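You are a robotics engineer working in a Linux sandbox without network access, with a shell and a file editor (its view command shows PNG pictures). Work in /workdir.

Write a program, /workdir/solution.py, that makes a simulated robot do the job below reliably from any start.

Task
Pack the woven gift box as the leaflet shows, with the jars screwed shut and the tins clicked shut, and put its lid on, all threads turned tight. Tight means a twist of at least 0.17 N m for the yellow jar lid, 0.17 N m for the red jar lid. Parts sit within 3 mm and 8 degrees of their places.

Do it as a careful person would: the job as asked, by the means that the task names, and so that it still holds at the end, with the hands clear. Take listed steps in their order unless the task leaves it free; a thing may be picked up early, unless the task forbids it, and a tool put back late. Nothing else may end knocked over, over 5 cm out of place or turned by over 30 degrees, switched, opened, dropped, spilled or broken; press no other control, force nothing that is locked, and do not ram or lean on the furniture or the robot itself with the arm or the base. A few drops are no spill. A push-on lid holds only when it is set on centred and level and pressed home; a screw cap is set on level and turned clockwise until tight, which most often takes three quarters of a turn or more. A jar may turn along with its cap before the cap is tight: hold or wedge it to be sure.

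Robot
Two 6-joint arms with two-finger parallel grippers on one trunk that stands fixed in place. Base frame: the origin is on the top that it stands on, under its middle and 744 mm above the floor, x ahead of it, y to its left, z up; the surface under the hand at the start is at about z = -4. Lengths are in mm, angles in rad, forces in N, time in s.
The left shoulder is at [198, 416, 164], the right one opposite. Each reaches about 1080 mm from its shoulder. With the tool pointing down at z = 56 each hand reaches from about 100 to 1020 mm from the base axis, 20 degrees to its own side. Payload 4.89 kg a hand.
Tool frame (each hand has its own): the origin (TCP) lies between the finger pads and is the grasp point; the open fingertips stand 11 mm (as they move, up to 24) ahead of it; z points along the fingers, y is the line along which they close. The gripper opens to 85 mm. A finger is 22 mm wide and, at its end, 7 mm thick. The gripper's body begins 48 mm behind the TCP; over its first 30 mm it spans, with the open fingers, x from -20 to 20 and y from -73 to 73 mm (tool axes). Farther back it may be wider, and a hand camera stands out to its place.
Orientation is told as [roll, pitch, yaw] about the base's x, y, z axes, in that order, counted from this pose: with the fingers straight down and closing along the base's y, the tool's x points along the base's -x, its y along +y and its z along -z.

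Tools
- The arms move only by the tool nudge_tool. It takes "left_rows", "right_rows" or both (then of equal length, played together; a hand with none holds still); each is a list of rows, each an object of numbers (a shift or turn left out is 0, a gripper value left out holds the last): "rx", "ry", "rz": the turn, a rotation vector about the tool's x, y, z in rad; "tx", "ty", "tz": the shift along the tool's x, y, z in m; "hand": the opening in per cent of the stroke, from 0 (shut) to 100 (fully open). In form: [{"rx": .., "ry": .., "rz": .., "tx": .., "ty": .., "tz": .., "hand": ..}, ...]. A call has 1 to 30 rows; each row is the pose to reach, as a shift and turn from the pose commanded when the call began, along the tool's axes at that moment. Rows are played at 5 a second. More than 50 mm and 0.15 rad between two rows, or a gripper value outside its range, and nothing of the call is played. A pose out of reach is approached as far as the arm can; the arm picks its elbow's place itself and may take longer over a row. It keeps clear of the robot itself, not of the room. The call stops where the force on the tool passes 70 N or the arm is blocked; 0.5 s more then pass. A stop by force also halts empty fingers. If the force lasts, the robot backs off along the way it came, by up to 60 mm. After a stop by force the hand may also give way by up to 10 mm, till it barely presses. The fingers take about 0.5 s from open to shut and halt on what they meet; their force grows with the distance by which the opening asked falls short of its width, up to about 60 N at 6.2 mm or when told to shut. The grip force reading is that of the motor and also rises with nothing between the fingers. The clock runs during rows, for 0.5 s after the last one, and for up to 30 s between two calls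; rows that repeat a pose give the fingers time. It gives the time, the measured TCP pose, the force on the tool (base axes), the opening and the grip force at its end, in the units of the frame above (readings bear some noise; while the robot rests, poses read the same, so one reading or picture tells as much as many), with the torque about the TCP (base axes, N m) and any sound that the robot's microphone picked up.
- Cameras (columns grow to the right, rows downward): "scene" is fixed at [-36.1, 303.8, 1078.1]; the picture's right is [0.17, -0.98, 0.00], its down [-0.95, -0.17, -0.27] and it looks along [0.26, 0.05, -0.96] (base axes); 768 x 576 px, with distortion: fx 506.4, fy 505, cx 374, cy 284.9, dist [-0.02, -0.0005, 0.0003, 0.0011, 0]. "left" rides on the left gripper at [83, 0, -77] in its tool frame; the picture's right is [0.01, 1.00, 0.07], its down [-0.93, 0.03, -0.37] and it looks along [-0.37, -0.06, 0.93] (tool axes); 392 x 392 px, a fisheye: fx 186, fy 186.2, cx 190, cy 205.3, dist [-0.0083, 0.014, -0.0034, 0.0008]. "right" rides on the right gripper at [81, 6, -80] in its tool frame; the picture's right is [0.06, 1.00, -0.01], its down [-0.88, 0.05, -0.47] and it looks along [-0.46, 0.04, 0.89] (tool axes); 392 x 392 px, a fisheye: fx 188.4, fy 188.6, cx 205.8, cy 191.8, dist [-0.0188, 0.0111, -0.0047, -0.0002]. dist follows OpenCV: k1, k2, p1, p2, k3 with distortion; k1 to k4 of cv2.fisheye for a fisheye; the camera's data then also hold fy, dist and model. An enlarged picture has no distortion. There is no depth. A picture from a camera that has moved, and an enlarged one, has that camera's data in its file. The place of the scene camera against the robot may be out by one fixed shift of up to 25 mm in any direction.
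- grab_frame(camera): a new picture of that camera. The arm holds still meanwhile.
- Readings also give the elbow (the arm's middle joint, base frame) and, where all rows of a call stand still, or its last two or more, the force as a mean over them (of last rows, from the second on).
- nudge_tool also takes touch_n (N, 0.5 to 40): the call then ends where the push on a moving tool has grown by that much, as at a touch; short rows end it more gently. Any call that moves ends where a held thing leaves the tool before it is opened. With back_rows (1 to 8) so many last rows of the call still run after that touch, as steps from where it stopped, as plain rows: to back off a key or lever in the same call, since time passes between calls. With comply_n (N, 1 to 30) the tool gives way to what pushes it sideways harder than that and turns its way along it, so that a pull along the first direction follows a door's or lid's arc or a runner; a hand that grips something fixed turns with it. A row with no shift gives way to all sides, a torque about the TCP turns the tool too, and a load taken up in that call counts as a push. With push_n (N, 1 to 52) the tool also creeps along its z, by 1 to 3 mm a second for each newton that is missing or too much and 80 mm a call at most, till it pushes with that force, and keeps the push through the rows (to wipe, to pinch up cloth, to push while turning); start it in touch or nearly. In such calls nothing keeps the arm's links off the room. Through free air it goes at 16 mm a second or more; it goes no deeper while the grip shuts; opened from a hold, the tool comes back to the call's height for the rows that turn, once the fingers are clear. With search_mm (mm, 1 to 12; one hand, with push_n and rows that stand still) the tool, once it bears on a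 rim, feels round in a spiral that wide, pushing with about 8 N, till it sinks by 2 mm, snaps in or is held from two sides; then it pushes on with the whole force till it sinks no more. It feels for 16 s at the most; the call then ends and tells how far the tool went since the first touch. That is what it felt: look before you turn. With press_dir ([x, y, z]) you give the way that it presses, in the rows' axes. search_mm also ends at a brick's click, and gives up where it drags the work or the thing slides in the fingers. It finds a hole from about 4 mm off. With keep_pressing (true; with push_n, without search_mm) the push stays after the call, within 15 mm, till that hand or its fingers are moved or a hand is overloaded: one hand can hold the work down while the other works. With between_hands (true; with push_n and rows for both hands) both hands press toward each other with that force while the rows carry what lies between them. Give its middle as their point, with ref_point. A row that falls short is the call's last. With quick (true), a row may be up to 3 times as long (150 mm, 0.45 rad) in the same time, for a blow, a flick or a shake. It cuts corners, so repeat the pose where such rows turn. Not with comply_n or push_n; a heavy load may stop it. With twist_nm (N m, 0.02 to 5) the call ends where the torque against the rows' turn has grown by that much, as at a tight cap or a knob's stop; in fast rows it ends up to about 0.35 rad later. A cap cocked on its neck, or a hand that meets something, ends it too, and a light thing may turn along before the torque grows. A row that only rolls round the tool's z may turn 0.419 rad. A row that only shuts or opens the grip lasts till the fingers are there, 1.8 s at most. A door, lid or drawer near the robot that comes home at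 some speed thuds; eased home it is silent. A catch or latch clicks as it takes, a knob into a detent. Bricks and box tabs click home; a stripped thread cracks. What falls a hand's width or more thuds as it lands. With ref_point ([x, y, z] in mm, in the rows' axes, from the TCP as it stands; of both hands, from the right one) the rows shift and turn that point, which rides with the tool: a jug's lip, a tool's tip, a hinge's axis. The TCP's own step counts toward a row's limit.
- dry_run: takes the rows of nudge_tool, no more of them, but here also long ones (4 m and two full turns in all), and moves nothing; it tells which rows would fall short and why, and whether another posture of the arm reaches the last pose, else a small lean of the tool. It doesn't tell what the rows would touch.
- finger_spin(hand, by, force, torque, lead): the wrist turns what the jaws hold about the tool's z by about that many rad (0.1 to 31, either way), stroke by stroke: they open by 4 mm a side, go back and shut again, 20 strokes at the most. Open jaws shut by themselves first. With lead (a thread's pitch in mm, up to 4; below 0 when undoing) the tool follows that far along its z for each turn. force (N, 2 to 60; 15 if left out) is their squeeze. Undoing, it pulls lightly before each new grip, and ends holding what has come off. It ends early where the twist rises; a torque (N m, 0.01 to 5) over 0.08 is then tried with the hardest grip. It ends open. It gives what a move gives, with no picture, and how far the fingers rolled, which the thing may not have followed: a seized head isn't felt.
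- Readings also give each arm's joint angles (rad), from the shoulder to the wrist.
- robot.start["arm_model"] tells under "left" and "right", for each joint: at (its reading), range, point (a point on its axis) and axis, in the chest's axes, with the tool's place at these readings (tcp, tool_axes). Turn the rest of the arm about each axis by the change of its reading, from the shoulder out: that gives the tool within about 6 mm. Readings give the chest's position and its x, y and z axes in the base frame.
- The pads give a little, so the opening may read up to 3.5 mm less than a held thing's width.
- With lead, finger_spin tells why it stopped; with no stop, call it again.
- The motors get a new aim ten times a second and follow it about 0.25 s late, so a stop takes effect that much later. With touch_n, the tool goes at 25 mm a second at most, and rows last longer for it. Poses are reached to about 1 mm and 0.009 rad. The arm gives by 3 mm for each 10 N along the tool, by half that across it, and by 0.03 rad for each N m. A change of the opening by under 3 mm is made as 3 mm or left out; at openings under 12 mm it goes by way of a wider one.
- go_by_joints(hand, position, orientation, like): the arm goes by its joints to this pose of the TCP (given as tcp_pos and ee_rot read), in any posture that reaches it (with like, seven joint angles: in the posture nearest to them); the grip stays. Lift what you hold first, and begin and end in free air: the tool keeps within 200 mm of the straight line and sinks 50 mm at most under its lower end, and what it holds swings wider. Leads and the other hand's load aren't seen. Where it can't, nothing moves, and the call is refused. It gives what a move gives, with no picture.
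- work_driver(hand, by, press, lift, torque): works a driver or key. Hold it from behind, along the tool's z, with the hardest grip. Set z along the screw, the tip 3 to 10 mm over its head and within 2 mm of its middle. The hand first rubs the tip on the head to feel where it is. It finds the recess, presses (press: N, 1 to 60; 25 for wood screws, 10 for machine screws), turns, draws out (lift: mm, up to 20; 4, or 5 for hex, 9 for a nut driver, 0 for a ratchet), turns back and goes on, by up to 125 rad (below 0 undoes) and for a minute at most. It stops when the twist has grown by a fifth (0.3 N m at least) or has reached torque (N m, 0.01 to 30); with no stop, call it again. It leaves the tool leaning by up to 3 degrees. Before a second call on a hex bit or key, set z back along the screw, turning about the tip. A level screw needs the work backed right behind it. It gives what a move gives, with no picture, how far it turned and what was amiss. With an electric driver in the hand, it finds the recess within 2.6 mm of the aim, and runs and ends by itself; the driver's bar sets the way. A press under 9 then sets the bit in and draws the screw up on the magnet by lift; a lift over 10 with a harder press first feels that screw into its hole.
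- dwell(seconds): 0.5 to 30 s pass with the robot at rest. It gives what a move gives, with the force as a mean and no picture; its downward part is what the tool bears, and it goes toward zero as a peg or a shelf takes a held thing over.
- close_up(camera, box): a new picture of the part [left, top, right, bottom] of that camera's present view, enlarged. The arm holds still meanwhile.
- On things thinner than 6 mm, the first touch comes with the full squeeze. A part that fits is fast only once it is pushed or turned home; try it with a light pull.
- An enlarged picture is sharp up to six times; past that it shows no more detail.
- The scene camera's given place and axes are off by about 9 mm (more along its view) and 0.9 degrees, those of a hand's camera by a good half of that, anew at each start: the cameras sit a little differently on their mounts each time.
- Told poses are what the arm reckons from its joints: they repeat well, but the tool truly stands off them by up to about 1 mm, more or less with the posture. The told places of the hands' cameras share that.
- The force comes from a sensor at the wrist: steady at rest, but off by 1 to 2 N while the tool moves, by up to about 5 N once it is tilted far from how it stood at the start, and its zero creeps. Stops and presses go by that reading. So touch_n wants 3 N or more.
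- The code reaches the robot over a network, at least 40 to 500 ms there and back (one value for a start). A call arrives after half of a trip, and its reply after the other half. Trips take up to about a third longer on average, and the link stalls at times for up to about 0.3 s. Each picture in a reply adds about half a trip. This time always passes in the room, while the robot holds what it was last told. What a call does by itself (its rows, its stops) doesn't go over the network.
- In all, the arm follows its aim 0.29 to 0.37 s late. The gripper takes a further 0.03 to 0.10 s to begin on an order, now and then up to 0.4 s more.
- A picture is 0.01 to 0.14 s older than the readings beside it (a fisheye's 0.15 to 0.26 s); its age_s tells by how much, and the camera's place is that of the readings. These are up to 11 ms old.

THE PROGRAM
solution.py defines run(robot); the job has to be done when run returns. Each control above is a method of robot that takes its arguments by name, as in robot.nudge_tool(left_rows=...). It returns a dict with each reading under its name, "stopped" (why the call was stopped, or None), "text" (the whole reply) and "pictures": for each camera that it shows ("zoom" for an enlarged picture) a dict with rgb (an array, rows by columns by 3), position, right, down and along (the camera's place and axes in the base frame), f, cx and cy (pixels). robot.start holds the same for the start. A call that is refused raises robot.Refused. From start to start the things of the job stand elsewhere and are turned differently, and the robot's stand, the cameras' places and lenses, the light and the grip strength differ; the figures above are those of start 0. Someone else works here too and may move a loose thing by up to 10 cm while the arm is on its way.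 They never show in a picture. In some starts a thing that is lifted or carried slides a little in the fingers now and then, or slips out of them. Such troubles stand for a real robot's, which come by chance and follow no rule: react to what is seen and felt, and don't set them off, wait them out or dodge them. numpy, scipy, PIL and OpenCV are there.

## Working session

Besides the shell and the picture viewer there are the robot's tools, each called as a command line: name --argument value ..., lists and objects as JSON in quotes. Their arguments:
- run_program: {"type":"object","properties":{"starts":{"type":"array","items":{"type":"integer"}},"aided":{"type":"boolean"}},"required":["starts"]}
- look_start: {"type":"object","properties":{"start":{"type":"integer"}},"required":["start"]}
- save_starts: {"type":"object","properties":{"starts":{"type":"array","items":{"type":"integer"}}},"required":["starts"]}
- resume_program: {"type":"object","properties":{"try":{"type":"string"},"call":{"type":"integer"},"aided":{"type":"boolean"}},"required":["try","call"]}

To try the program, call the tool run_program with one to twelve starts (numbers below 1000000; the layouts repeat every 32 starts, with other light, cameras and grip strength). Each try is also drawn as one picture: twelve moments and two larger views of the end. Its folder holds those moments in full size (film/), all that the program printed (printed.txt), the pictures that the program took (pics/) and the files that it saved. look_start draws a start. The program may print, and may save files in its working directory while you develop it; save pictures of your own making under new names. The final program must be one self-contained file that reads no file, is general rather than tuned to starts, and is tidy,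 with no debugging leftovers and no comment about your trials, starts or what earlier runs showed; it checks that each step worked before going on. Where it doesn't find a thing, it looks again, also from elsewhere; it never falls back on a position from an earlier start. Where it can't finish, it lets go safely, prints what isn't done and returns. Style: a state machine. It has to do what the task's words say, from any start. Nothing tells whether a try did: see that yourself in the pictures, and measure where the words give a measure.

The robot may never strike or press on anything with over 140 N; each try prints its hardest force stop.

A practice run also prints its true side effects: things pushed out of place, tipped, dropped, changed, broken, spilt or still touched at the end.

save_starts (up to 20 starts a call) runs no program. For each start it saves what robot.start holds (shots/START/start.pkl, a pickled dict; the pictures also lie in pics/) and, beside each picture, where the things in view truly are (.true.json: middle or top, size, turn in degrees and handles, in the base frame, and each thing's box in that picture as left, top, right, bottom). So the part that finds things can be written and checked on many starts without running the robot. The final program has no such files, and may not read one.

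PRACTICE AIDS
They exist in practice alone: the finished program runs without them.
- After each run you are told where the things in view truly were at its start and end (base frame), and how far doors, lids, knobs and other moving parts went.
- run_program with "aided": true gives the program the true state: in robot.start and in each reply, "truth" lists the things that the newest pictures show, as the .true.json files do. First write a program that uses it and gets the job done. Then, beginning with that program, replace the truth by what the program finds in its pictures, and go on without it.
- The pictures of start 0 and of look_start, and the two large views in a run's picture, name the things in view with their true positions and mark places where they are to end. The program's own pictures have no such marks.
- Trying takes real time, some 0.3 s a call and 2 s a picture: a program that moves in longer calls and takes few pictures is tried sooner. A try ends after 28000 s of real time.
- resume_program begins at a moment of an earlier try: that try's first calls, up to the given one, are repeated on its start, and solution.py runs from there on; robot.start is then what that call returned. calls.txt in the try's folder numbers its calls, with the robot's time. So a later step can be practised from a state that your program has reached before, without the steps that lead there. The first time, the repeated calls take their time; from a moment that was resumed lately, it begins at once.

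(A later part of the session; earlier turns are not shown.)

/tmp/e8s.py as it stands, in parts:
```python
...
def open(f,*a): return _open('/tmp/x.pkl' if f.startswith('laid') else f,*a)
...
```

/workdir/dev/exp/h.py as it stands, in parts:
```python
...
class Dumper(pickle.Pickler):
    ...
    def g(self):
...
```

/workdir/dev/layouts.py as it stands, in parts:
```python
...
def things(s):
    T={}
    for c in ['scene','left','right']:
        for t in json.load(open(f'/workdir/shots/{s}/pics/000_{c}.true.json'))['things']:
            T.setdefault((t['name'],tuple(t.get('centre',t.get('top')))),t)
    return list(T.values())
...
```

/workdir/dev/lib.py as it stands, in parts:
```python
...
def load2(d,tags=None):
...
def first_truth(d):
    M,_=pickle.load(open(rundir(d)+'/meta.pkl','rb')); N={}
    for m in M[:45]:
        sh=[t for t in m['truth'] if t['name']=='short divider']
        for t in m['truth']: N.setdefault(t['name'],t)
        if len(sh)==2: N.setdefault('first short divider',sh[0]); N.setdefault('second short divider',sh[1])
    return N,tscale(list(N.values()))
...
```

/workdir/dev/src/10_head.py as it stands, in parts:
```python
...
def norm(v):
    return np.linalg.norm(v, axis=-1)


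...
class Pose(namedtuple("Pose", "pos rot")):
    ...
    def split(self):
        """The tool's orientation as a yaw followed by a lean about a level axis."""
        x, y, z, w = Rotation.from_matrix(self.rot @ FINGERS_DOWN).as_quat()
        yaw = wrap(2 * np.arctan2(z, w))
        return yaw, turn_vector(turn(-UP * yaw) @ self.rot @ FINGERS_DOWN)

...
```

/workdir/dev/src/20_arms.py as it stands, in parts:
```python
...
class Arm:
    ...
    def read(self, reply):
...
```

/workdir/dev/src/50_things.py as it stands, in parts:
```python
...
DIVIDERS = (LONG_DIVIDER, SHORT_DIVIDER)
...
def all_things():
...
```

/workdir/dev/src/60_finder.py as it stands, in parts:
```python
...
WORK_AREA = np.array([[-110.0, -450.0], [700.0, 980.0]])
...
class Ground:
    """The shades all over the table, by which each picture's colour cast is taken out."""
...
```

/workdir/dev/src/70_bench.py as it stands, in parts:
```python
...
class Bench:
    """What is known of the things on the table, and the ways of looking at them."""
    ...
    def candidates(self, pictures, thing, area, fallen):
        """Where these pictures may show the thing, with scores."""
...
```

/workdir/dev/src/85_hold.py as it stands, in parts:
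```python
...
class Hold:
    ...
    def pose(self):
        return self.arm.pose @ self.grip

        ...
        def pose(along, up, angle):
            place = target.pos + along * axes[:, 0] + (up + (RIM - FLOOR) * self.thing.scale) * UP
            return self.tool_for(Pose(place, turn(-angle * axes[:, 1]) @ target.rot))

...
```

```bash
cd /workdir && cat dev/src/90_packer.py dev/src/85_hold.py
```

```text
# ---------------------------------------------------------------- the job

def plan_steps(things, cells):
    """Gives each part its place, and lists the parts in the leaflet's order."""
    steps = []

    def add(name, host, position, yaw=0.0):
        things[name].host, things[name].seat = things[host], Pose.upright(position, yaw)
        steps.append(things[name])

    add("long divider", "box", FLOOR * UP)
    add("first short divider", "box", [-CELL[0] / 2, 0, FLOOR], np.pi / 2)
    add("second short divider", "box", [CELL[0] / 2, 0, FLOOR], np.pi / 2)
    vessels = {"yellow": "yellow jar", "red": "red jar", "green": "green tin", "blue": "blue tin"}
    for colour, name in vessels.items():
        add(name, "box", at_height(CELL * cells[colour], FLOOR))
    for colour, name in vessels.items():
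        add(colour + " lid", name, (SHUT_JAR.height - JAR_LID.height) * UP)
    for colour in ("purple", "white"):
        add(colour + " carton", "box", at_height(CELL * cells[colour], FLOOR))
    add("woven lid", "box", LEDGE * UP)
    return steps


class State(Enum):
    SURVEY = auto()
    CHOOSE = auto()
    SEARCH = auto()
    CALIBRATE = auto()
    READ_LEAFLET = auto()
    GRASP = auto()
    CARRY = auto()
    SET_DOWN = auto()
    SLOT_IN = auto()
    SET_LID_ON = auto()
    FASTEN = auto()
    PUT_ASIDE = auto()
    CHECK = auto()
    RECOVER = auto()
    FINISH = auto()
    END = auto()


CENTRED, CENTRED_ENOUGH, ALIGNED = 1.7, 2.5, np.radians(4)
MOST_SETBACKS = 14            # for each thing


class Packer:
    """The state machine. Each state is a method of its name that returns the next state."""

    def __init__(self, robot):
        self.rig = Rig(robot)
        self.bench = Bench(self.rig)
        self.arm = self.rig.arms[0]
        self.steps = []
        self.thing = self.grasp_plan = self.hold = self.target = self.sought = self.setback = None
        self.aside = self.reviewed = False
        self.unchecked = []
        self.setbacks, self.searches, self.corrections = Counter(), Counter(), Counter()

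    def run(self):
        state = State.SURVEY
        while state is not State.END:
            try:
                state = getattr(self, state.name.lower())()
            except Setback as setback:
                print(f"{state.name}: {setback}")
                self.setback = setback
                self.setbacks[self.thing] += 1
                state = State.RECOVER if self.setbacks[self.thing] <= MOST_SETBACKS else State.FINISH

    def survey(self):
        bench = self.bench
        for arm in self.rig.arms:
            self.rig.unfold(arm)
        bench.survey(self.setbacks[None])
        bench.take_stock([bench.things["woven lid"], bench.box, bench.leaflet])
        return State.CHOOSE

    def choose(self):
        """Decides from what is known what has to be done next."""
        bench = self.bench
        if not bench.ground:
            return State.SURVEY
        for thing in (bench.box, bench.leaflet):
            if not thing.pose:
                return self.seek(thing)
        if not bench.calibrated:
            self.arm = min(self.rig.arms, key=lambda arm: abs(arm.polar(Pose.down(bench.box.pose.pos, 0))[1] - 500))
            return State.CALIBRATE
        if not self.steps:
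            return State.READ_LEAFLET
        if self.hold:
            return State.PUT_ASIDE if self.aside else State.CARRY
        if self.unchecked:
            return State.CHECK
        self.thing = next((thing for thing in self.steps if not thing.packed), None)
        if not self.thing:
            return State.FINISH
        if self.thing.merged:
            return State.FASTEN
        if not self.thing.pose:
            return self.seek(self.thing)
        if self.thing.shape is WOVEN_LID and not self.reviewed:
            self.reviewed = True
            self.unchecked = [thing for thing in bench.contents() if thing not in bench.dividers]
            return State.CHECK
        self.grasp_plan, self.aside = choose_grasp(bench, self.thing, self.arm)
        self.arm = self.grasp_plan.arm
        return State.GRASP if self.aside or self.arm in bench.calibrated else State.CALIBRATE

    def seek(self, thing):
        self.sought = thing
        return State.SEARCH

    def search(self):
        thing = self.sought
        self.searches[thing] += 1
        if not self.bench.search(self.arm, thing, self.searches[thing] - 1):
            raise Missing(thing)
        if thing.host and not thing.near_place:
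            thing.packed = False
            self.unchecked = [other for other in self.unchecked if other is not thing]
            self.aside = True
        return State.CHOOSE

    def calibrate(self):
        """The small things are looked for once the box has told their size and the table's height."""
        bench = self.bench
        bench.sweep(self.arm)
        if len(bench.calibrated) == 1:
            bench.take_stock([thing for thing in bench.things.values()
                              if not thing.pose and thing not in bench.dividers])
            bench.own_part = cv2.convexHull(np.float32([thing.pose.pos[:2] for thing in bench.standing()]))
        return State.CHOOSE

    def read_leaflet(self):
        """The box is packed as the leaflet shows it to someone who faces both."""
        box, leaflet = self.bench.box, self.bench.leaflet
        self.arm = sorted(self.rig.arms, key=lambda arm: norm(arm.base - leaflet.pose.pos))[self.setbacks[None] % 2]
        cells = self.bench.read_leaflet(self.arm)
        if box.pose.rot[:, 0] @ leaflet.pose.rot[:, 0] < 0:
            box.pose = box.pose.turned(np.pi)
        self.steps = plan_steps(self.bench.things, cells)
        self.arm = self.bench.calibrated[0]
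        return State.CHOOSE

    def grasp(self):
        thing = self.thing
        thing.failed.append((self.arm, self.grasp_plan.tool(thing.pose)))
        self.hold = take(self.bench, self.grasp_plan, thing)
        self.hold.check_grip()
        thing.failed.clear()
        self.searches.clear()
        if thing.host is self.bench.box and thing.near_place and self.bench.measured_by is self.arm:
            if thing not in self.bench.dividers and abs(thing.misplacement()[1]) < SEATED:
                turns = [thing.place.turned(angle) for angle in thing.shape.turns()]
                self.target = min(turns, key=lambda pose: abs(wrap(pose.bearing - thing.pose.bearing)))
                self.hold.raise_to(self.target.pos[2] + 3)
                return State.SET_DOWN
        return State.CHOOSE

    def clearance(self):
        """The height at which a thing's foot passes over the box and what is in it."""
        return max(thing.summit[2] for thing in self.bench.packing()) + 16

    def carry(self):
        bench, hold, thing = self.bench, self.hold, self.thing
        hold.raise_to(self.clearance())
        tool = hold.tool_for(easiest_turn(bench, hold.grasp, thing, thing.place)[1])
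        if thing.shape is JAR_LID:
            tool = tool.turned(self.rig.wrist_room(self.arm, tool, 1, bench.packing()))
        lens = hold.grip.pos[2] - bench.cameras[self.arm].mount.pos[2]
        height = max(self.clearance() + lens + 10, thing.host.summit[2] + 110 + thing.host.shape.half[0])
        bench.inspect(self.arm, [thing.host], tool.yaw, height, 60.0 * (thing.shape is WOVEN_LID))
        spin = (tool @ hold.grip).bearing - thing.place.bearing
        self.target = thing.place.turned(spin - (thing.shape.period and wrap(spin, thing.shape.period)))
        hold.hover(self.target, self.clearance())
        hold.check_grip()
        if thing in bench.dividers:
            return State.SLOT_IN
        return State.SET_DOWN if thing.host is bench.box else State.SET_LID_ON

    def settle(self, height, entry):
        """Presses home what has entered its seat, and lets go of it."""
        if height < entry:
            self.hold.press(12)
        if SEATED < self.hold.height_over(self.target) < entry:
            self.hold.press(15, 30)
        if self.hold.height_over(self.target) > SEATED:
            raise Setback(f"the {self.thing.name} stopped {height:.0f} mm short of its place")
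        return self.release()

    def slot_in(self):
        return self.settle(self.hold.slot_in(self.target), 18)

    def set_down(self):
        height = self.hold.lower(self.target)
        if self.thing.shape is WOVEN_LID:
            return self.settle(height, 11)
        if height > 15:
            raise Setback(f"the {self.thing.name} stopped {height:.0f} mm short of its place")
        return self.release()

    def set_lid_on(self):
        """Starts a lid on its vessel; from then on the two are one thing."""
        hold, lid, vessel = self.hold, self.thing, self.thing.host
        self.rig.sounds.clear()
        hold.set_on_neck(self.target)
        if lid.shape is JAR_LID:
            hold.run_down()
        else:
            hold.press(10)
        vessel.pose = vessel.pose._replace(pos=at_height(hold.pose.pos, vessel.pose.pos[2]))
        vessel.shape, vessel.tint = SHUT_JAR if lid.shape is JAR_LID else SHUT_TIN, lid.tint
        self.let_go()
        return State.FASTEN

    def fasten(self):
        lid, vessel = self.thing, self.thing.host
        if lid.shape is JAR_LID:
            tighten(self.bench, self.arm, vessel, self.setbacks[lid])
        else:
            click_shut(self.bench, self.arm, vessel)
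        lid.packed, self.unchecked = True, [vessel]
        self.rig.move(self.arm, self.arm.aim.shifted(35 * UP), step=8)
        return State.CHECK

    def release(self):
        self.unchecked = [self.thing]
        self.reviewed &= self.thing.shape is WOVEN_LID
        self.let_go()
        return State.CHECK

    def let_go(self):
        hold, self.hold = self.hold, None
        if hold:
            hold.let_go()

    def put_aside(self):
        """Sets the held thing on the table, to be taken anew; a divider goes back where it stood."""
        hold, thing = self.hold, self.thing
        hold.raise_to(self.clearance())
        hold.put_down(hold.origin if thing.shape in DIVIDERS
                      else resting_place(self.bench, hold.grasp, thing, hold.origin))
        self.let_go()
        return State.CHOOSE

    def check(self):
        """Looks whether what was set down stands in its place."""
        bench, things = self.bench, self.unchecked
        covered = things[0].shape is WOVEN_LID
        bench.inspect(self.arm, things if covered else [bench.box] + things, self.arm.pose.yaw,
                      bench.table + (320 if covered else 260))
        for thing in things:
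            sideways, upward, yaw = thing.misplacement()
            limit = CENTRED if self.corrections[thing] < 2 and thing.shape.half[0] < 30 else CENTRED_ENOUGH
            thing.packed = sideways < limit + 3 * covered and abs(upward) < SEATED and yaw < ALIGNED
            self.corrections[thing] += not thing.packed
        self.unchecked = []
        return State.CHOOSE if max(self.corrections.values()) < 8 else State.FINISH

    def recover(self):
        """Gets the hand out of trouble after a setback."""
        rig, arm, hold, setback = self.rig, self.arm, self.hold, self.setback
        if hold and (isinstance(setback, Slipped) or not hold.firm):
            self.let_go()
            self.thing.pose = hold.origin._replace(pos=at_height(self.thing.pose.pos, hold.origin.pos[2]))
        elif hold:
            hold.misses += not isinstance(setback, Missing)
            self.aside |= hold.misses > 2 or isinstance(setback, Askew)
            hold.raise_to(self.clearance())
        elif arm.pose.pos[2] < self.bench.table + 125:
            rig.move(arm, arm.aim.ahead(-40), step=10)
        if isinstance(setback, Missing):
            if setback.thing.pose:
                setback.thing.refuted.append(setback.thing.pose.pos)
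            return self.seek(setback.thing)
        return State.CHOOSE

    def finish(self):
        """Lets go of whatever is still held, takes the hands clear and tells what is not done."""
        actions = [self.put_aside, self.set_down_here] + [partial(self.bench.park, arm) for arm in (
            self.arm, self.rig.other(self.arm))]
        for action in actions[0 if self.hold else 2:]:
            try:
                action()
            except Setback as setback:
                print(f"FINISH: {setback}")
        left = [thing.name for thing in self.steps if not thing.packed] if self.steps else ["everything"]
        print("Not done: " + ", ".join(left) + "." if left else "The box is packed and its lid is on.")
        return State.END

    def set_down_here(self):
        if self.hold:
            self.rig.feel(self.arm, self.hold.tool_for(self.hold.pose.at_height(self.bench.table - 3)), 4)
            self.let_go()


def run(robot):
    Packer(robot).run()
# ---------------------------------------------------------------- working with a held thing

SEATED = 2.5                  # a thing that touches down within this of its height is home
DIP = 4.2                     # by which a divider's first corner goes ahead of its middle
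CAP_SINKS = 4.0               # a centred cap goes at least this far over its neck before it touches
SNUG, TIGHT, TIGHT_ENOUGH = 0.09, 0.26, 0.2       # twists in N m


class Hold:
    """A thing in a hand, how it sits there, and what the hand can do with it."""

    def __init__(self, bench, grasp, thing):
        self.bench, self.rig, self.grasp, self.arm = bench, bench.rig, grasp, grasp.arm
        self.thing = bench.held = thing
        self.origin = thing.pose
        self.first_grip = Pose(self.arm.pose.to_local(thing.pose.pos) * [1, 0, 1], grasp.local.rot.T)
        self.set_grip(self.first_grip)
        self.first_shift = None
        self.misses = 0

    @property
    def pose(self):
        return self.arm.pose @ self.grip

    @property
    def firm(self):
        """Whether the fingers press on something as wide as the thing."""
        width = self.grasp.width
        return max(width - 4, 1.0) < self.arm.opening < width + 1.8 and self.arm.squeeze > 3

    def tool_for(self, pose):
        return pose @ self.grip.inverse()

    def height_over(self, pose):
        return self.pose.pos[2] - pose.pos[2]

    def seen_shift(self):
        """How far the thing is seen to sit off its first place in the fingers; None if it is not seen."""
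        thing, tool = self.thing, self.arm.pose
        thing.pose = tool @ self.first_grip
        pictures, screens = [self.bench.photo(self.arm, thing, 10)], self.bench.screens(thing)
        shifts = lattice(6 * tool.rot[:, 0], 10 * tool.rot[:, 2], 0.6) + 3 * tool.rot[:, 2]
        pose = search_edges(pictures, thing.shape.edges, thing.pose, thing.scale, shifts, [0 * UP],
                            0.5, screens)
        fit = fit_edges(pictures, thing.shape.edges, pose, thing.scale,
                        freedoms((1, 1, 2), axes=tool.rot), screens=screens)
        if fit.support < LEAST_SUPPORT:
            return None
        return (fit.pose.pos - thing.pose.pos) @ tool.rot * [1, 0, 1]

    def check_grip(self):
        """Feels whether the thing is still held; a lid has to sit true, so it is also looked at."""
        if not self.firm:
            raise Slipped(f"the fingers do not hold the {self.thing.name}")
        if self.thing.shape not in (*CAPS, WOVEN_LID) or self.grasp.local.lean > 0.1:
            return
        shift = self.seen_shift()
        if self.first_shift is None:
            self.first_shift = np.zeros(3) if shift is None or norm(shift) > 2.5 else shift
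        elif shift is None:
            raise Askew(f"the {self.thing.name} does not sit right in the fingers")
        else:
            slide = shift - self.first_shift
            self.set_grip(self.first_grip.shifted(slide * (np.abs(slide) > 1.3)))

    def set_grip(self, grip):
        self.grip = grip
        self.arm.load = placed_balls(self.thing.shape.balls() * self.thing.scale, *grip)

    def raise_to(self, z):
        """Lifts the thing's foot to this height, gently at first."""
        start = self.arm.aim
        rise = z - (start @ self.grip).pos[2]
        if rise > 0:
            self.rig.move(self.arm, start.shifted(rise * UP), step=15)

    def hover(self, target, z):
        """Brings the thing over its target, with its foot at this height."""
        self.bench.go(self.arm, self.tool_for(target.at_height(z)), then=[self.tool_for(target)], rest=3)

    def lower(self, target, force=4.0, step=3.0):
        """Goes down until the thing touches; returns how far over the target that is."""
        self.rig.move(self.arm, self.tool_for(target).at_height(self.arm.aim.pos[2]))
        if not self.rig.feel(self.arm, self.tool_for(target.shifted(-7 * UP)), force, step):
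            raise Setback(f"there is nothing under the {self.thing.name}")
        return self.height_over(target)

    def put_down(self, target):
        """Sets the thing on the table. If nothing touches there, the fingers are as near to it."""
        self.hover(target, target.pos[2] + 30)
        self.rig.feel(self.arm, self.tool_for(target.shifted(-3 * UP)), 4)
        if self.height_over(target) > 22:
            self.arm.barred.append(self.tool_for(target))
            raise Setback(f"the {self.thing.name} met something over the table")

    def press(self, *forces):
        """Pushes the thing down with these forces in turn, and eases off."""
        self.rig.bear(self.arm, self.arm.pose, forces)
        self.rig.ease_off(self.arm)

    def slot_in(self, target):
        """Dips one corner of a divider into the box, leads it to the wall, and levels it.

        The other corner first touches the rim, which tells how deep the divider sits in the fingers.
        """
        rig, arm, axes = self.rig, self.arm, self.tool_for(target).rot
        tilt = DIP / (self.thing.shape.half[0] * self.thing.scale)
        leeway = 1.5 * self.misses

        def pose(along, up, angle):
            place = target.pos + along * axes[:, 0] + (up + (RIM - FLOOR) * self.thing.scale) * UP
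            return self.tool_for(Pose(place, turn(-angle * axes[:, 1]) @ target.rot))

        rig.move(arm, pose(-4 - leeway, 16, tilt))
        if not rig.feel(arm, pose(-4 - leeway, -DIP - 7, tilt), 3, 1.5):
            raise Setback("the divider did not touch the box's rim")
        self.set_grip(self.grip.shifted((arm.pose.pos[2] - pose(0, -DIP, tilt).pos[2]) * UP))
        rig.move(arm, pose(-4 - leeway, 0, tilt), step=2)
        rig.move(arm, pose(1.2 + leeway, 0, tilt), step=2)
        if rig.feel(arm, pose(0.4 + leeway, -7, 0), 4, 1.5):
            raise Setback("the divider's end met the box")
        return self.lower(target.shifted((0.4 + leeway) * axes[:, 0]), 6)

    def set_on_neck(self, target):
        """Sets a cap over its neck; where it lands on the rim, tries a little to each side."""
        on_rim = self.thing.host.summit[2] - target.pos[2]
        for shift in [np.zeros(3)] + [1.3 * heading(angle) for angle in np.arange(5) * 0.8 * np.pi]:
            if self.lower(target.shifted(shift), step=1.5) < on_rim - CAP_SINKS:
                return
            self.rig.move(self.arm, self.arm.aim.shifted(3 * UP))
        raise Setback(f"the {self.thing.name} does not go over its neck")

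    def run_down(self):
        """Turns a cap onto its thread, as far as the wrist goes or until it is snug."""
        room = self.rig.wrist_room(self.arm, self.arm.aim, -1, self.bench.packing())
        self.rig.twist(self.arm, (12, 12), SNUG, room, 0.14)

    def let_go(self):
        """Opens only a little, so that the thing stays put, and draws the fingers off it."""
        self.thing.pose = self.pose.at_rest()
        self.bench.held, self.arm.load = None, NO_LOAD
        self.rig.grip(self.arm, max(self.arm.opening, self.grasp.width, 9) + RELEASE_GAP)
        self.rig.move(self.arm, self.arm.aim.ahead(-self.grasp.depth - 25), step=8)


def take(bench, grasp, thing):
    """Looks at a thing from two places, and closes the fingers on it."""
    rig, arm, yaw = bench.rig, grasp.arm, grasp.tool(thing.pose).yaw
    height = max(thing.summit[2] + 140 + 0.8 * thing.shape.half[0], bench.table + 215)

    def approach():
        bench.go(arm, grasp.before(thing.pose), then=[grasp.tool(thing.pose)], rest=3)

    rig.grip(arm, grasp.width + grasp.gap)
    if grasp.local.lean > 0.1:
        bench.inspect(arm, [thing], yaw, height)
        approach()
    else:
        bench.view(arm, thing.summit, at_height(thing.summit, height), yaw)
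        pictures = [bench.photo(arm, thing)]
        bench.measure(pictures, thing)
        approach()
        bench.measure(pictures + [bench.photo(arm, thing)], thing, doubt=4)
    tool, squeeze = grasp.tool(thing.pose), thing.shape.squeeze + 0.4 * min(len(thing.failed) - 1, 2)
    rig.move(arm, tool.ahead(-grasp.depth - 6), step=10)
    if rig.feel(arm, tool, 6, 4):
        raise Setback(f"the fingers met something at the {thing.name}")
    rig.grip(arm, max(grasp.width - squeeze, 0))
    return Hold(bench, grasp, thing)


# ---------------------------------------------------------------- fastening a lid that has been set on

def touch_lid(bench, arm, vessel, wind_back=False):
    """Sets both fingertips on a lid, near its edge: so they push without relying on their grip."""
    rig, opening = bench.rig, vessel.width - 12

    def tool(yaw):
        return Pose.down(vessel.summit + tip_ahead(opening) * UP, yaw)

    yaws = vessel.shape.turns()
    yaw = yaws[rig.strain(arm, [tool(yaw) for yaw in yaws], ignore=bench.packing()).argmin()]
    if wind_back:
        yaw += rig.wrist_room(arm, tool(yaw), 1, bench.packing())
    bench.inspect(arm, [vessel], yaw, vessel.summit[2] + 150)
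    bench.go(arm, tool(yaw).shifted(25 * UP), then=[tool(yaw)], opening=opening, rest=2)
    if not rig.feel(arm, tool(yaw).shifted(-4 * UP), 4):
        raise Setback(f"the fingertips missed the lid of the {vessel.name}")


def tighten(bench, arm, jar, attempt):
    """Turns a cap tight while the push on it wedges the jar against the box's floor."""
    rig = bench.rig
    touch_lid(bench, arm, jar, wind_back=True)
    room = rig.wrist_room(arm, arm.aim, -1, bench.packing())
    if not rig.twist(arm, (18, 36, 52, 52), max(TIGHT - 0.02 * attempt, TIGHT_ENOUGH), room, 0.06):
        raise Setback(f"the lid of the {jar.name} still turns")


def click_shut(bench, arm, tin):
    """Presses a push-on lid harder and harder until it has snapped."""
    rig = bench.rig
    touch_lid(bench, arm, tin)
    line = arm.pose
    for force in (15, 26, 36, 45, 52, 52):
        rig.bear(arm, line, [force])
        if rig.heard("snap", "click") and force > 20:
            break
    rig.ease_off(arm)
    if not rig.heard("snap", "click"):
        raise Setback(f"the lid of the {tin.name} did not click")
```

```bash
cd /workdir && cat dev/f1.py dev/lib.py dev/exp/h.py dev/sum.sh dev/lg.sh
```

```text
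"replay survey + divider finder on recorded runs"
import os; os.environ['OMP_NUM_THREADS']=os.environ['OPENBLAS_NUM_THREADS']='1'
exec(open('/workdir/dev/lib.py').read())
def one(d):
    P,T,cams=load2(d,('survey','search')); N,sc=first_truth(d)
    b=Bench.__new__(Bench); b.things=all_things(); b.box,b.leaflet,b.holder=(b.things[k] for k in('box','leaflet','divider holder')); b.dividers=[t for t in b.things.values() if t.shape in DIVIDERS]; b.table=-4.; b.held=None; b.calibrated=[]
    S=[p for p in P if p.tag=='survey']; b.ground=Ground(S,b.table); o=[]; C=[]
    def cand(*a): C[:]=sorted(Bench.candidates(b,*a),key=lambda c:-c[0]); return C
    b.candidates=cand
    for k,t in b.things.items():
        if t in b.dividers: continue
        
        if k=='yellow jar':
            b.calibrated=[1]; b.table=N['woven gift box']['foot_top_z'][0]; b.ground=Ground(S,b.table)
            for x in b.things.values(): x.scale=x.scale if x is b.leaflet else sc
        b.find(S,t,b.box.pose.pos if b.box.pose else WORK_AREA.mean(0),500 if t is b.holder else 1000); tr=N.get('long divider' if t is b.holder else TN.get(k,k))
        if k=='leaflet': ok=bool(t.pose)
        else: ok=t.pose and norm((t.pose.pos-tr['centre'])[:2])<(60 if t is b.holder else 8)
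        if not ok or C[0][0]<0.22 or len(C)>1 and C[1][0]>.75*C[0][0] and t is not b.holder: o.append((k,'' if ok else 'WRONG',[round(float(c[0]),2) for c in C[:2]]))
    Z=[b.ground.balance(p) for p in P if p.tag=='search' and p.fisheye is None][:3]; dv=[]
    if Z and os.environ.get('DV'):
        b.calibrated=[1]; b.table=N['woven gift box']['foot_top_z'][0]; TT=[t for p in Z for t in p.d['truth'] if 'divider' in t['name']]
        for t in b.things.values(): t.scale=sc
        b.look_round=lambda *a,**k:Z; log=[]; f=b.find
        def find(pics,t,*a): r=f(pics,t,*a); log.append([round(float(c[0]),2) for c in C[:7]]); return r
        b.find=find; b.find_dividers(None,b.holder.pose.pos)
        for t,l in zip(b.dividers,log): dv.append((t.pose and int(min(norm((t.pose.pos-x['centre'])[:2]) for x in TT if x['name'] in t.name)),l))
    print(d.split('/')[-1],o,*dv,flush=True)
from multiprocessing import Pool
Pool(2).map(one,sorted(sum((glob.glob('/workdir/runs/'+a) for a in sys.argv[1:]),[])),1)
import glob,pickle,sys,json,time
sys.path.insert(0,'/workdir/dev')
for _f in sorted(glob.glob('/workdir/dev/src/*.py')): exec(compile(open(_f).read(),_f,'exec'))
np.set_printoptions(linewidth=200,suppress=True,precision=2)
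class NS:
    def __init__(_s,**k): _s.__dict__.update(k)
def load(d):
    P,T=pickle.load(open(d+'/pics.pkl','rb'))
    cams={h:NS(correction=Pose(np.zeros(3),np.eye(3)),arm=NS(side=h)) for h in('left','right')}
    out=[]
    for p in P:
        q=Picture(p,cams[p['hand']],p['balls']); q.d=p; q.tag=p['tag']; q.hand=p['hand']; out.append(q)
    return out,T,cams
def sheet(ims,cols,name='/workdir/v/a.png',w=None,labels=None):
    o=[]
    for i,im in enumerate(ims):
        im=np.clip(im,0,255).astype('uint8')
        if im.ndim==2: im=np.dstack([im]*3)
        if w: im=cv2.resize(im,(w,int(w*im.shape[0]/im.shape[1])),interpolation=cv2.INTER_AREA if w<im.shape[1] else cv2.INTER_CUBIC)
        im=np.ascontiguousarray(im[:,:,::-1])
        if labels: cv2.putText(im,str(labels[i]),(3,12),0,.42,(0,255,255),1)
        o.append(im)
    H=max(i.shape[0] for i in o);W=max(i.shape[1] for i in o)
    o=[np.pad(i,((0,H-i.shape[0]),(0,W-i.shape[1]),(0,0))) for i in o]
    while len(o)%cols: o.append(o[0]*0)
    cv2.imwrite(name,np.vstack([np.hstack(o[i:i+cols]) for i in range(0,len(o),cols)]))
def corr(c): return np.r_[c.correction.pos,turn_vector(c.correction.rot)*1000]
def draw(p,placed,im=None,k=1,col=(0,255,0)):
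    im=cv2.resize(p.rgb,None,fx=k,fy=k,interpolation=cv2.INTER_CUBIC) if im is None else im
    for uv in (p.project(placed.points)+.5)*k-.5: cv2.circle(im,tuple(np.round(np.clip(uv,-99,9999)*16).astype(int).tolist()),12,col,-1,cv2.LINE_AA,4)
    return im
def tpose(t): return Pose(at_height(t['centre'],t['foot_top_z'][0]),turn(UP*np.radians(t['yaw'])))
def tscale(T):
    d={t['name']:t for t in T}; return (d['woven gift box']['size'][0]+d['woven lid']['size'][0]+d['long divider']['size'][0])/(188.2+189.2+166)
def rundir(s):
    return sorted(d for d in glob.glob(f'/workdir/runs/*_start{s}') if glob.glob(d+'/meta.pkl'))[-1] if isinstance(s,int) else s
def load2(d,tags=None):
    d=rundir(d); M,T=pickle.load(open(d+'/meta.pkl','rb'))
    F=sorted((f for f in glob.glob(d+'/pics/*.png') if not f.split('/')[-1].startswith('000_')),key=lambda f:int(f.split('/')[-1].split('_')[0]))
    assert len(F)==len(M),(len(F),len(M))
    cams={h:NS(correction=Pose(np.zeros(3),np.eye(3)),arm=NS(side=h)) for h in('left','right')}
    out=[]
    for i,(f,p) in enumerate(zip(F,M)):
        cams[p['hand']].correction=Pose(*p['fix'])
        if tags and not p['tag'].startswith(tags): continue
        q=Picture(dict(p,rgb=cv2.imread(f)[:,:,::-1].copy()),cams[p['hand']],p['balls']); q.d=p; q.tag=p['tag']; q.hand=p['hand']; q.index=i; out.append(q)
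    return out,T,cams
TN={'box':'woven gift box','yellow jar':'yellow turmeric jar','red jar':'red ginger jar','green tin':'green fingerroot tin','blue tin':'blue galangal tin','yellow lid':'yellow jar lid','red lid':'red jar lid','green lid':'green tin lid','blue lid':'blue tin lid','purple carton':'purple tea carton','white carton':'white tea carton','divider holder':'short divider 1'}

class Loader(pickle.Unpickler):
    def persistent_load(self,p): return globals()[p[1]] if p[0]=='g' else None
def state(s,k=0):
    p=Loader(open(rundir(s)+'/state%d.pkl'%k,'rb')).load(); p.rig.obstacles=p.bench.obstacles; return p
def first_truth(d):
    M,_=pickle.load(open(rundir(d)+'/meta.pkl','rb')); N={}
    for m in M[:45]:
        sh=[t for t in m['truth'] if t['name']=='short divider']
        for t in m['truth']: N.setdefault(t['name'],t)
        if len(sh)==2: N.setdefault('first short divider',sh[0]); N.setdefault('second short divider',sh[1])
    return N,tscale(list(N.values()))
def hsl(c):
    c=np.median(c,0) if c.ndim>1 else c; return '%4.0f %.2f %5.2f'%(np.degrees(np.arctan2(c[2],c[1])),norm(c[1:]),c[0])
def meas(s):
    d=rundir(s); P,T,cams=load2(d); M=pickle.load(open(d+'/meas.pkl','rb')); return {p.index:p for p in P},M


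import sys,pickle,time,os,traceback
np.set_printoptions(linewidth=200,suppress=True,precision=1,floatmode='fixed')
META=[]; MEAS=[]; LAST={'tag':'','clock':0,'truth':[]}; TRUTH={}; NC=[0]
TN={'box':'woven gift box','yellow jar':'yellow turmeric jar','red jar':'red ginger jar','green tin':'green fingerroot tin','blue tin':'blue galangal tin','yellow lid':'yellow jar lid','red lid':'red jar lid','green lid':'green tin lid','blue lid':'blue tin lid','purple carton':'purple tea carton','white carton':'white tea carton','first short divider':'short divider','second short divider':'short divider'}
def note_truth(T):
    LAST['truth']=T; shorts=[t for t in T if t['name']=='short divider']
    for t in T:
        if t['name']!='short divider':
            o=TRUTH.get(t['name']); h=LAST.get('packer') and LAST['packer'].thing
            if o and 'centre' in t and t['name']!='leaflet' and t['name']!='rhizome' and norm(np.subtract(o['centre'],t['centre']))>6 and t['name'] not in LAST.get('touched',()): print('  MOVED',t['name'],o['centre'],t['centre'],t.get('tilt'))
            TRUTH[t['name']]=t
    if len(shorts)==2: TRUTH['short divider 1'],TRUTH['short divider 2']=shorts
def true_of(thing):
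    L=[t for t in LAST['truth'] if t['name']==TN.get(thing.name,thing.name) and 'centre' in t]
    return min(L,key=lambda t:norm(t['centre']-thing.pose.pos)) if L else None
_call=Rig.call
def call(self,control,**a):
    r=_call(self,control,**a); NC[0]+=1
    if 'truth' in r and r.get('pictures'): note_truth(r['truth'])
    LAST['r']=r; LAST['clock']=r.get('clock') or LAST.get('clock')
    if r.get('stopped') or a.get('push_n',0)>=12 or 'heard' in r:
        arm=self.arms['right_rows' in a]
        print('    #',NC[0],' '.join('%s=%s'%(k,v) for k,v in a.items() if 'rows' not in k),(r.get('stopped') or '').split(';')[0].replace('the force on the tool changed by as much as was asked','touch').replace('stopped in ',''),r.get('heard',''),arm.pose.pos,'yaw %.2f'%arm.pose.yaw,'lean',(arm.pose.rot[:2,2]*1000).astype(int),'F',arm.force.round().astype(int),'T',arm.torque[2],'w',arm.opening)
    return r
Rig.call=call
_picture=Camera.picture
def picture(self,data,of_load=False):
    p=_picture(self,data,of_load); arm=self.arm; p.index=len(META)
    META.append(dict({k:v for k,v in data.items() if k!='rgb'},balls=p.robot_balls.astype('f4'),tag=LAST['tag'],hand=arm.side,tcp=tuple(arm.pose),opening=arm.opening,truth=LAST.get('truth'),fix=tuple(self.correction),call=NC[0])); return p
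Camera.picture=picture
SHAPES={v:k for k,v in list(globals().items()) if isinstance(v,Shape)}
_fit=fit_edges
def fit_edges(*a,**k):
    LAST['fit']=f=_fit(*a,**k); return f
def record(kind,pictures,thing,**k):
    MEAS.append(dict(kind=kind,pics=[p.index for p in pictures],name=thing.name,shape=SHAPES[thing.shape],prior=tuple(thing.pose),scale=thing.scale,truth=true_of(thing),tag=LAST['tag'],**k))
def err(thing,pose):
    t=true_of(thing)
    if not t: return ''
    return 'err %s %s'%(pose.to_base(UP*thing.shape.height*thing.scale/2*(72/76 if thing.shape in(SHUT_JAR,SHUT_TIN) else 1))-t['centre'],'TILT %d'%t['tilt'] if t['tilt']>1 else '')
_measure=Bench.measure
def measure(self,pictures,thing,*a,**k):
    record('measure',pictures,thing,screens=[(tuple(b.pose),b.half,b.round) for b in self.screens(thing)]); old=thing.pose
    try: return _measure(self,pictures,thing,*a,**k)
    finally: f=LAST['fit']; print('   m%d'%(len(MEAS)-1),thing.name,f.pose.pos,'d',f.pose.pos-old.pos,'sup %.2f %.2f'%(f.support,f.weakest),err(thing,f.pose))
Bench.measure=measure
_photo=Bench.photo
def photo(self,arm,thing,*a):
    p=_photo(self,arm,thing,*a)
    if thing is self.held:
        record('held',[p],thing); t=true_of(thing)
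        if t: print('   h%d'%(len(MEAS)-1),'in hand true-assumed',(t['centre']-thing.points(UP*thing.shape.height/2))@arm.pose.rot,'tilt',t['tilt'],'w %.1f/%.1f'%(arm.opening,thing.width),arm.squeeze)
    return p
Bench.photo=photo
_cg=Hold.check_grip
def check_grip(self):
    try: _cg(self)
    finally:
        d=self.grip.pos-self.first_grip.pos
        print('   grip w %.1f/%.1f F %.0f'%(self.arm.opening,self.grasp.width,self.arm.squeeze),*(('first',self.first_shift,'sup %.2f'%LAST['fit'].support) if self.first_shift is not None else ()),'SLID %s'%d if d.any() else '')
Hold.check_grip=check_grip
_si=Hold.slot_in
def slot_in(self,t):
    try: r=_si(self,t); print('   height %.1f'%r); return r
    finally: d=(self.grip.pos-self.first_grip.pos)[2]; print('   felt dz %.1f'%d,'SLID' if abs(d)>3 else '')
Hold.slot_in=slot_in
_find=Bench.candidates
def candidates(self,pictures,thing,*a):
    r=sorted(_find(self,pictures,thing,*a),key=lambda c:-c[0]); print('   find',thing.name,[(round(float(c[0]),2),c[1].pose.tips) for c in r[:3]],*((r[0][1].pose.pos,err(r[0][1],r[0][1].pose)) if r else ())); return r
Bench.candidates=candidates
class Dumper(pickle.Pickler):
    def persistent_id(self,o):
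        if isinstance(o,Shape): return ('g',SHAPES[o])
        if isinstance(o,type) and globals().get(o.__name__) is o and o.__module__==__name__: return ('g',o.__name__)
        if o is LAST['packer'].rig.robot or o is LAST['packer'].bench.overview or isinstance(o,Setback) or type(o).__name__=='method': return ('n',)
DUMPED=[]
def dump(packer):
    m=str(packer.setback)
    if m not in DUMPED and len(DUMPED)<8:
        try: Dumper(open('state%d.pkl'%len(DUMPED),'wb')).dump(packer)
        except Exception as e: print('dump failed',e)
        DUMPED.append(m)
def wrap_state(name):
    f=getattr(Packer,name)
    def g(self):
        LAST['packer']=self; LAST['tag']=name; things=list(self.unchecked)
        if self.hold: LAST['touched']=[TN.get(self.thing.name,self.thing.name)]
        if name not in('choose','recover'): print(name.upper(),self.thing and self.thing.name,self.arm.side,'#',NC[0],'t',LAST['clock'],*('yaw %.1f lean %.1f'%(self.grasp_plan.tool(self.thing.pose).yaw,self.grasp_plan.local.lean),np.round(self.grasp_plan[3:],1).tolist(),self.aside) if name=='grasp' else ())
        if name=='recover': dump(self)
        r=f(self)
        if name=='check': print('   =>',[(t.name,np.round(t.misplacement(),2).tolist(),bool(t.packed)) for t in things])
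        if name=='read_leaflet': print('   =>',[(t.name,np.sign(t.seat.pos[:2]).astype(int).tolist()) for t in self.steps if t.shape in(JAR,TIN,CARTON)])
        if name=='calibrate': b=self.bench; t=TRUTH.get('woven gift box'); print('   => scale %.3f table %.1f sup %.2f %.2f'%(b.box.scale,b.table,LAST['fit'].support,LAST['fit'].weakest),t and (round(t['size'][0]/188.2,3),t['foot_top_z']),err(b.box,b.box.pose))
        return r
    setattr(Packer,name,g)
for _s in State:
    if _s is not State.END: wrap_state(_s.name.lower())
_run=globals().get('run')
def run(robot):
    sys.stdout=open('log.txt','w',buffering=1); t0=time.time(); note_truth(robot.start.get('truth',[]))
    try: globals().get('main',_run)(robot)
    except Exception: traceback.print_exc(file=sys.stdout)
    finally: pickle.dump((META,TRUTH),open('meta.pkl','wb')); pickle.dump(MEAS,open('meas.pkl','wb')); print('real',round(time.time()-t0),'cpu',round(time.process_time()),'clock',LAST['clock'])
#!/bin/bash
# sum.sh RUN [starts] : setbacks and notable lines
r=$1; shift
for d in /workdir/runs/${r}_start*; do s=${d##*start}; [ $# -gt 0 ] && [[ ! " $* " =~ " $s " ]] && continue
echo "== $s"; awk '/^[A-Z_]+ /{st=$0; sub(/ t [0-9.]+.*/,"",st)} /^[A-Z_]+:|MOVED|SLID|TILT|False\)|Traceback|Error|Not done|packed and|^real/{print (($0~/^[A-Z_]+:|SLID/)? "[" st "] ":"") $0}' $d/log.txt | sed -E 's/\] [A-Z_]+: /] /' | cut -c1-${W:-200} | awk '{k=$0; gsub(/[-0-9. ]+/,"",k); if(k==p){n++}else{if(n)print "   ...x" n; n=0; print}; p=k}END{if(n)print "   ...x" n}'; done
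#!/bin/bash
# lg.sh START FROM_REGEX NLINES  (latest run of the start)
d=$(ls -d /workdir/runs/*_start$1 | tail -1); grep -m1 -A$3 -E "$2" $d/log.txt | sed -E 's/ \((right|left) hand\)//; s/the torque grew by the amount asked/TQ/; s/in hand true-assumed//; s/ +/ /g' | cut -c1-${W:-140}
```

```bash
cd /workdir && cat > dev/g1.py <<'EOF'
"candidates of box and woven lid on all recorded surveys"
import os; os.environ['OMP_NUM_THREADS']=os.environ['OPENBLAS_NUM_THREADS']='1'
exec(open('/workdir/dev/lib.py').read())
def one(d):
    P,T,cams=load2(d,('survey',)); N,sc=first_truth(d)
    b=Bench.__new__(Bench); b.things=all_things(); b.box,b.leaflet,b.holder=(b.things[k] for k in('box','leaflet','divider holder')); b.dividers=[t for t in b.things.values() if t.shape in DIVIDERS]; b.table=-4.; b.held=None; b.calibrated=[]
    S=P; b.ground=Ground(S,b.table); o=[]
    def who(p):
        return 'B' if norm((p-N['woven gift box']['centre'])[:2])<15 else 'L' if norm((p-N['woven lid']['centre'])[:2])<15 else '?'
    for k in ('woven lid','box'):
        C=sorted(b.candidates(S,b.things[k],WORK_AREA,False),key=lambda c:-c[0])
        o.append(k+': '+' '.join('%s%.2f'%(who(g.pose.pos),s) for s,g in C[:3]))
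    print(d.split('/')[-1],' | '.join(o),flush=True)
from multiprocessing import Pool
Pool(2).map(one,sorted(d for a in sys.argv[1:] for d in glob.glob('/workdir/runs/'+a) if os.path.exists(d+'/meta.pkl')),1)
EOF
time python3 dev/g1.py '017_*' '020_*' '024_*' '025_*'
```

```text
017_start101 woven lid: L0.46 B0.45 ?0.15 | box: B0.48 L0.18
017_start100 woven lid: L0.39 B0.32 ?0.14 | box: B0.39 L0.13 ?0.12
017_start104 woven lid: L0.43 ?0.22 ?0.13 | box: B0.42 L0.13
017_start105 woven lid: L0.55 B0.23 | box: B0.38 L0.15
017_start106 woven lid: L0.42 B0.35 | box: B0.42 L0.16 ?0.13
017_start108 woven lid: L0.38 B0.32 ?0.14 | box: B0.37 ?0.13 ?0.12
017_start109 woven lid: B0.37 L0.30 | box: B0.49
017_start110 woven lid: L0.46 B0.28 ?0.14 | box: B0.27 L0.18 ?0.15
017_start115 woven lid: L0.53 ?0.38 | box: B0.52 L0.15
017_start123 woven lid: L0.41 B0.37 | box: B0.40 ?0.11
017_start127 woven lid: L0.30 ?0.30 ?0.11 | box: B0.39 L0.16
017_start96 woven lid: L0.57 ?0.35 | box: B0.38 ?0.12 L0.11
020_start10 woven lid: L0.79 B0.50 | box: B0.84 L0.21 ?0.16
020_start11 woven lid: L0.92 B0.37 | box: B0.83 L0.29 ?0.16
020_start12 woven lid: L0.88 B0.43 ?0.14 | box: B0.79 ?0.26 ?0.18
020_start13 woven lid: L0.89 B0.61 ?0.12 | box: B0.84 L0.26 ?0.14
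020_start14 woven lid: L0.54 ?0.17 | box: B0.31 ?0.12
020_start15 woven lid: L0.88 B0.40 | box: B0.81 L0.22 ?0.20
020_start4 woven lid: L0.73 B0.39 ?0.17 | box: B0.85 ?0.15 L0.14
020_start5 woven lid: L0.78 B0.41 ?0.12 | box: B0.80 ?0.15 ?0.14
020_start6 woven lid: L0.67 B0.36 | box: B0.53 L0.15 ?0.13
020_start7 woven lid: L0.67 B0.23 ?0.14 | box: B0.70 ?0.20 L0.14
020_start8 woven lid: L0.85 ?0.27 ?0.17 | box: B0.81 L0.30 ?0.18
020_start9 woven lid: L0.93 B0.27 | box: B0.85 L0.29
024_start16 woven lid: L0.81 ?0.22 ?0.17 | box: B0.73 ?0.18 ?0.14
024_start17 woven lid: L0.85 B0.41 | box: B0.84 L0.24
024_start18 woven lid: L0.68 B0.42 ?0.15 | box: B0.43 L0.27 ?0.12
024_start19 woven lid: L0.89 B0.48 | box: B0.73 L0.16 ?0.14
024_start20 woven lid: L0.64 B0.22 | box: B0.47 L0.27
024_start22 woven lid: L0.68 ?0.22 ?0.13 | box: B0.56 L0.26 ?0.14
024_start3 woven lid: L0.79 ?0.28 | box: B0.39 L0.20 ?0.16
024_start5 woven lid: L0.71 B0.40 ?0.13 | box: B0.77 ?0.18 ?0.16
025_start16 woven lid: L0.81 ?0.21 ?0.18 | box: B0.73 ?0.17 ?0.13
025_start17 woven lid: L0.84 B0.42 | box: B0.85 ?0.14
025_start18 woven lid: L0.67 B0.42 ?0.14 | box: B0.44 L0.29 ?0.12
025_start19 woven lid: B0.35 L0.31 | box: B0.40
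025_start20 woven lid: L0.82 B0.28 | box: B0.71 L0.26 ?0.14
025_start22 woven lid: L0.38 ?0.22 ?0.12 | box: B0.54 L0.25 ?0.14
real	0m48.523s
user	1m33.193s
sys	0m1.820s
```

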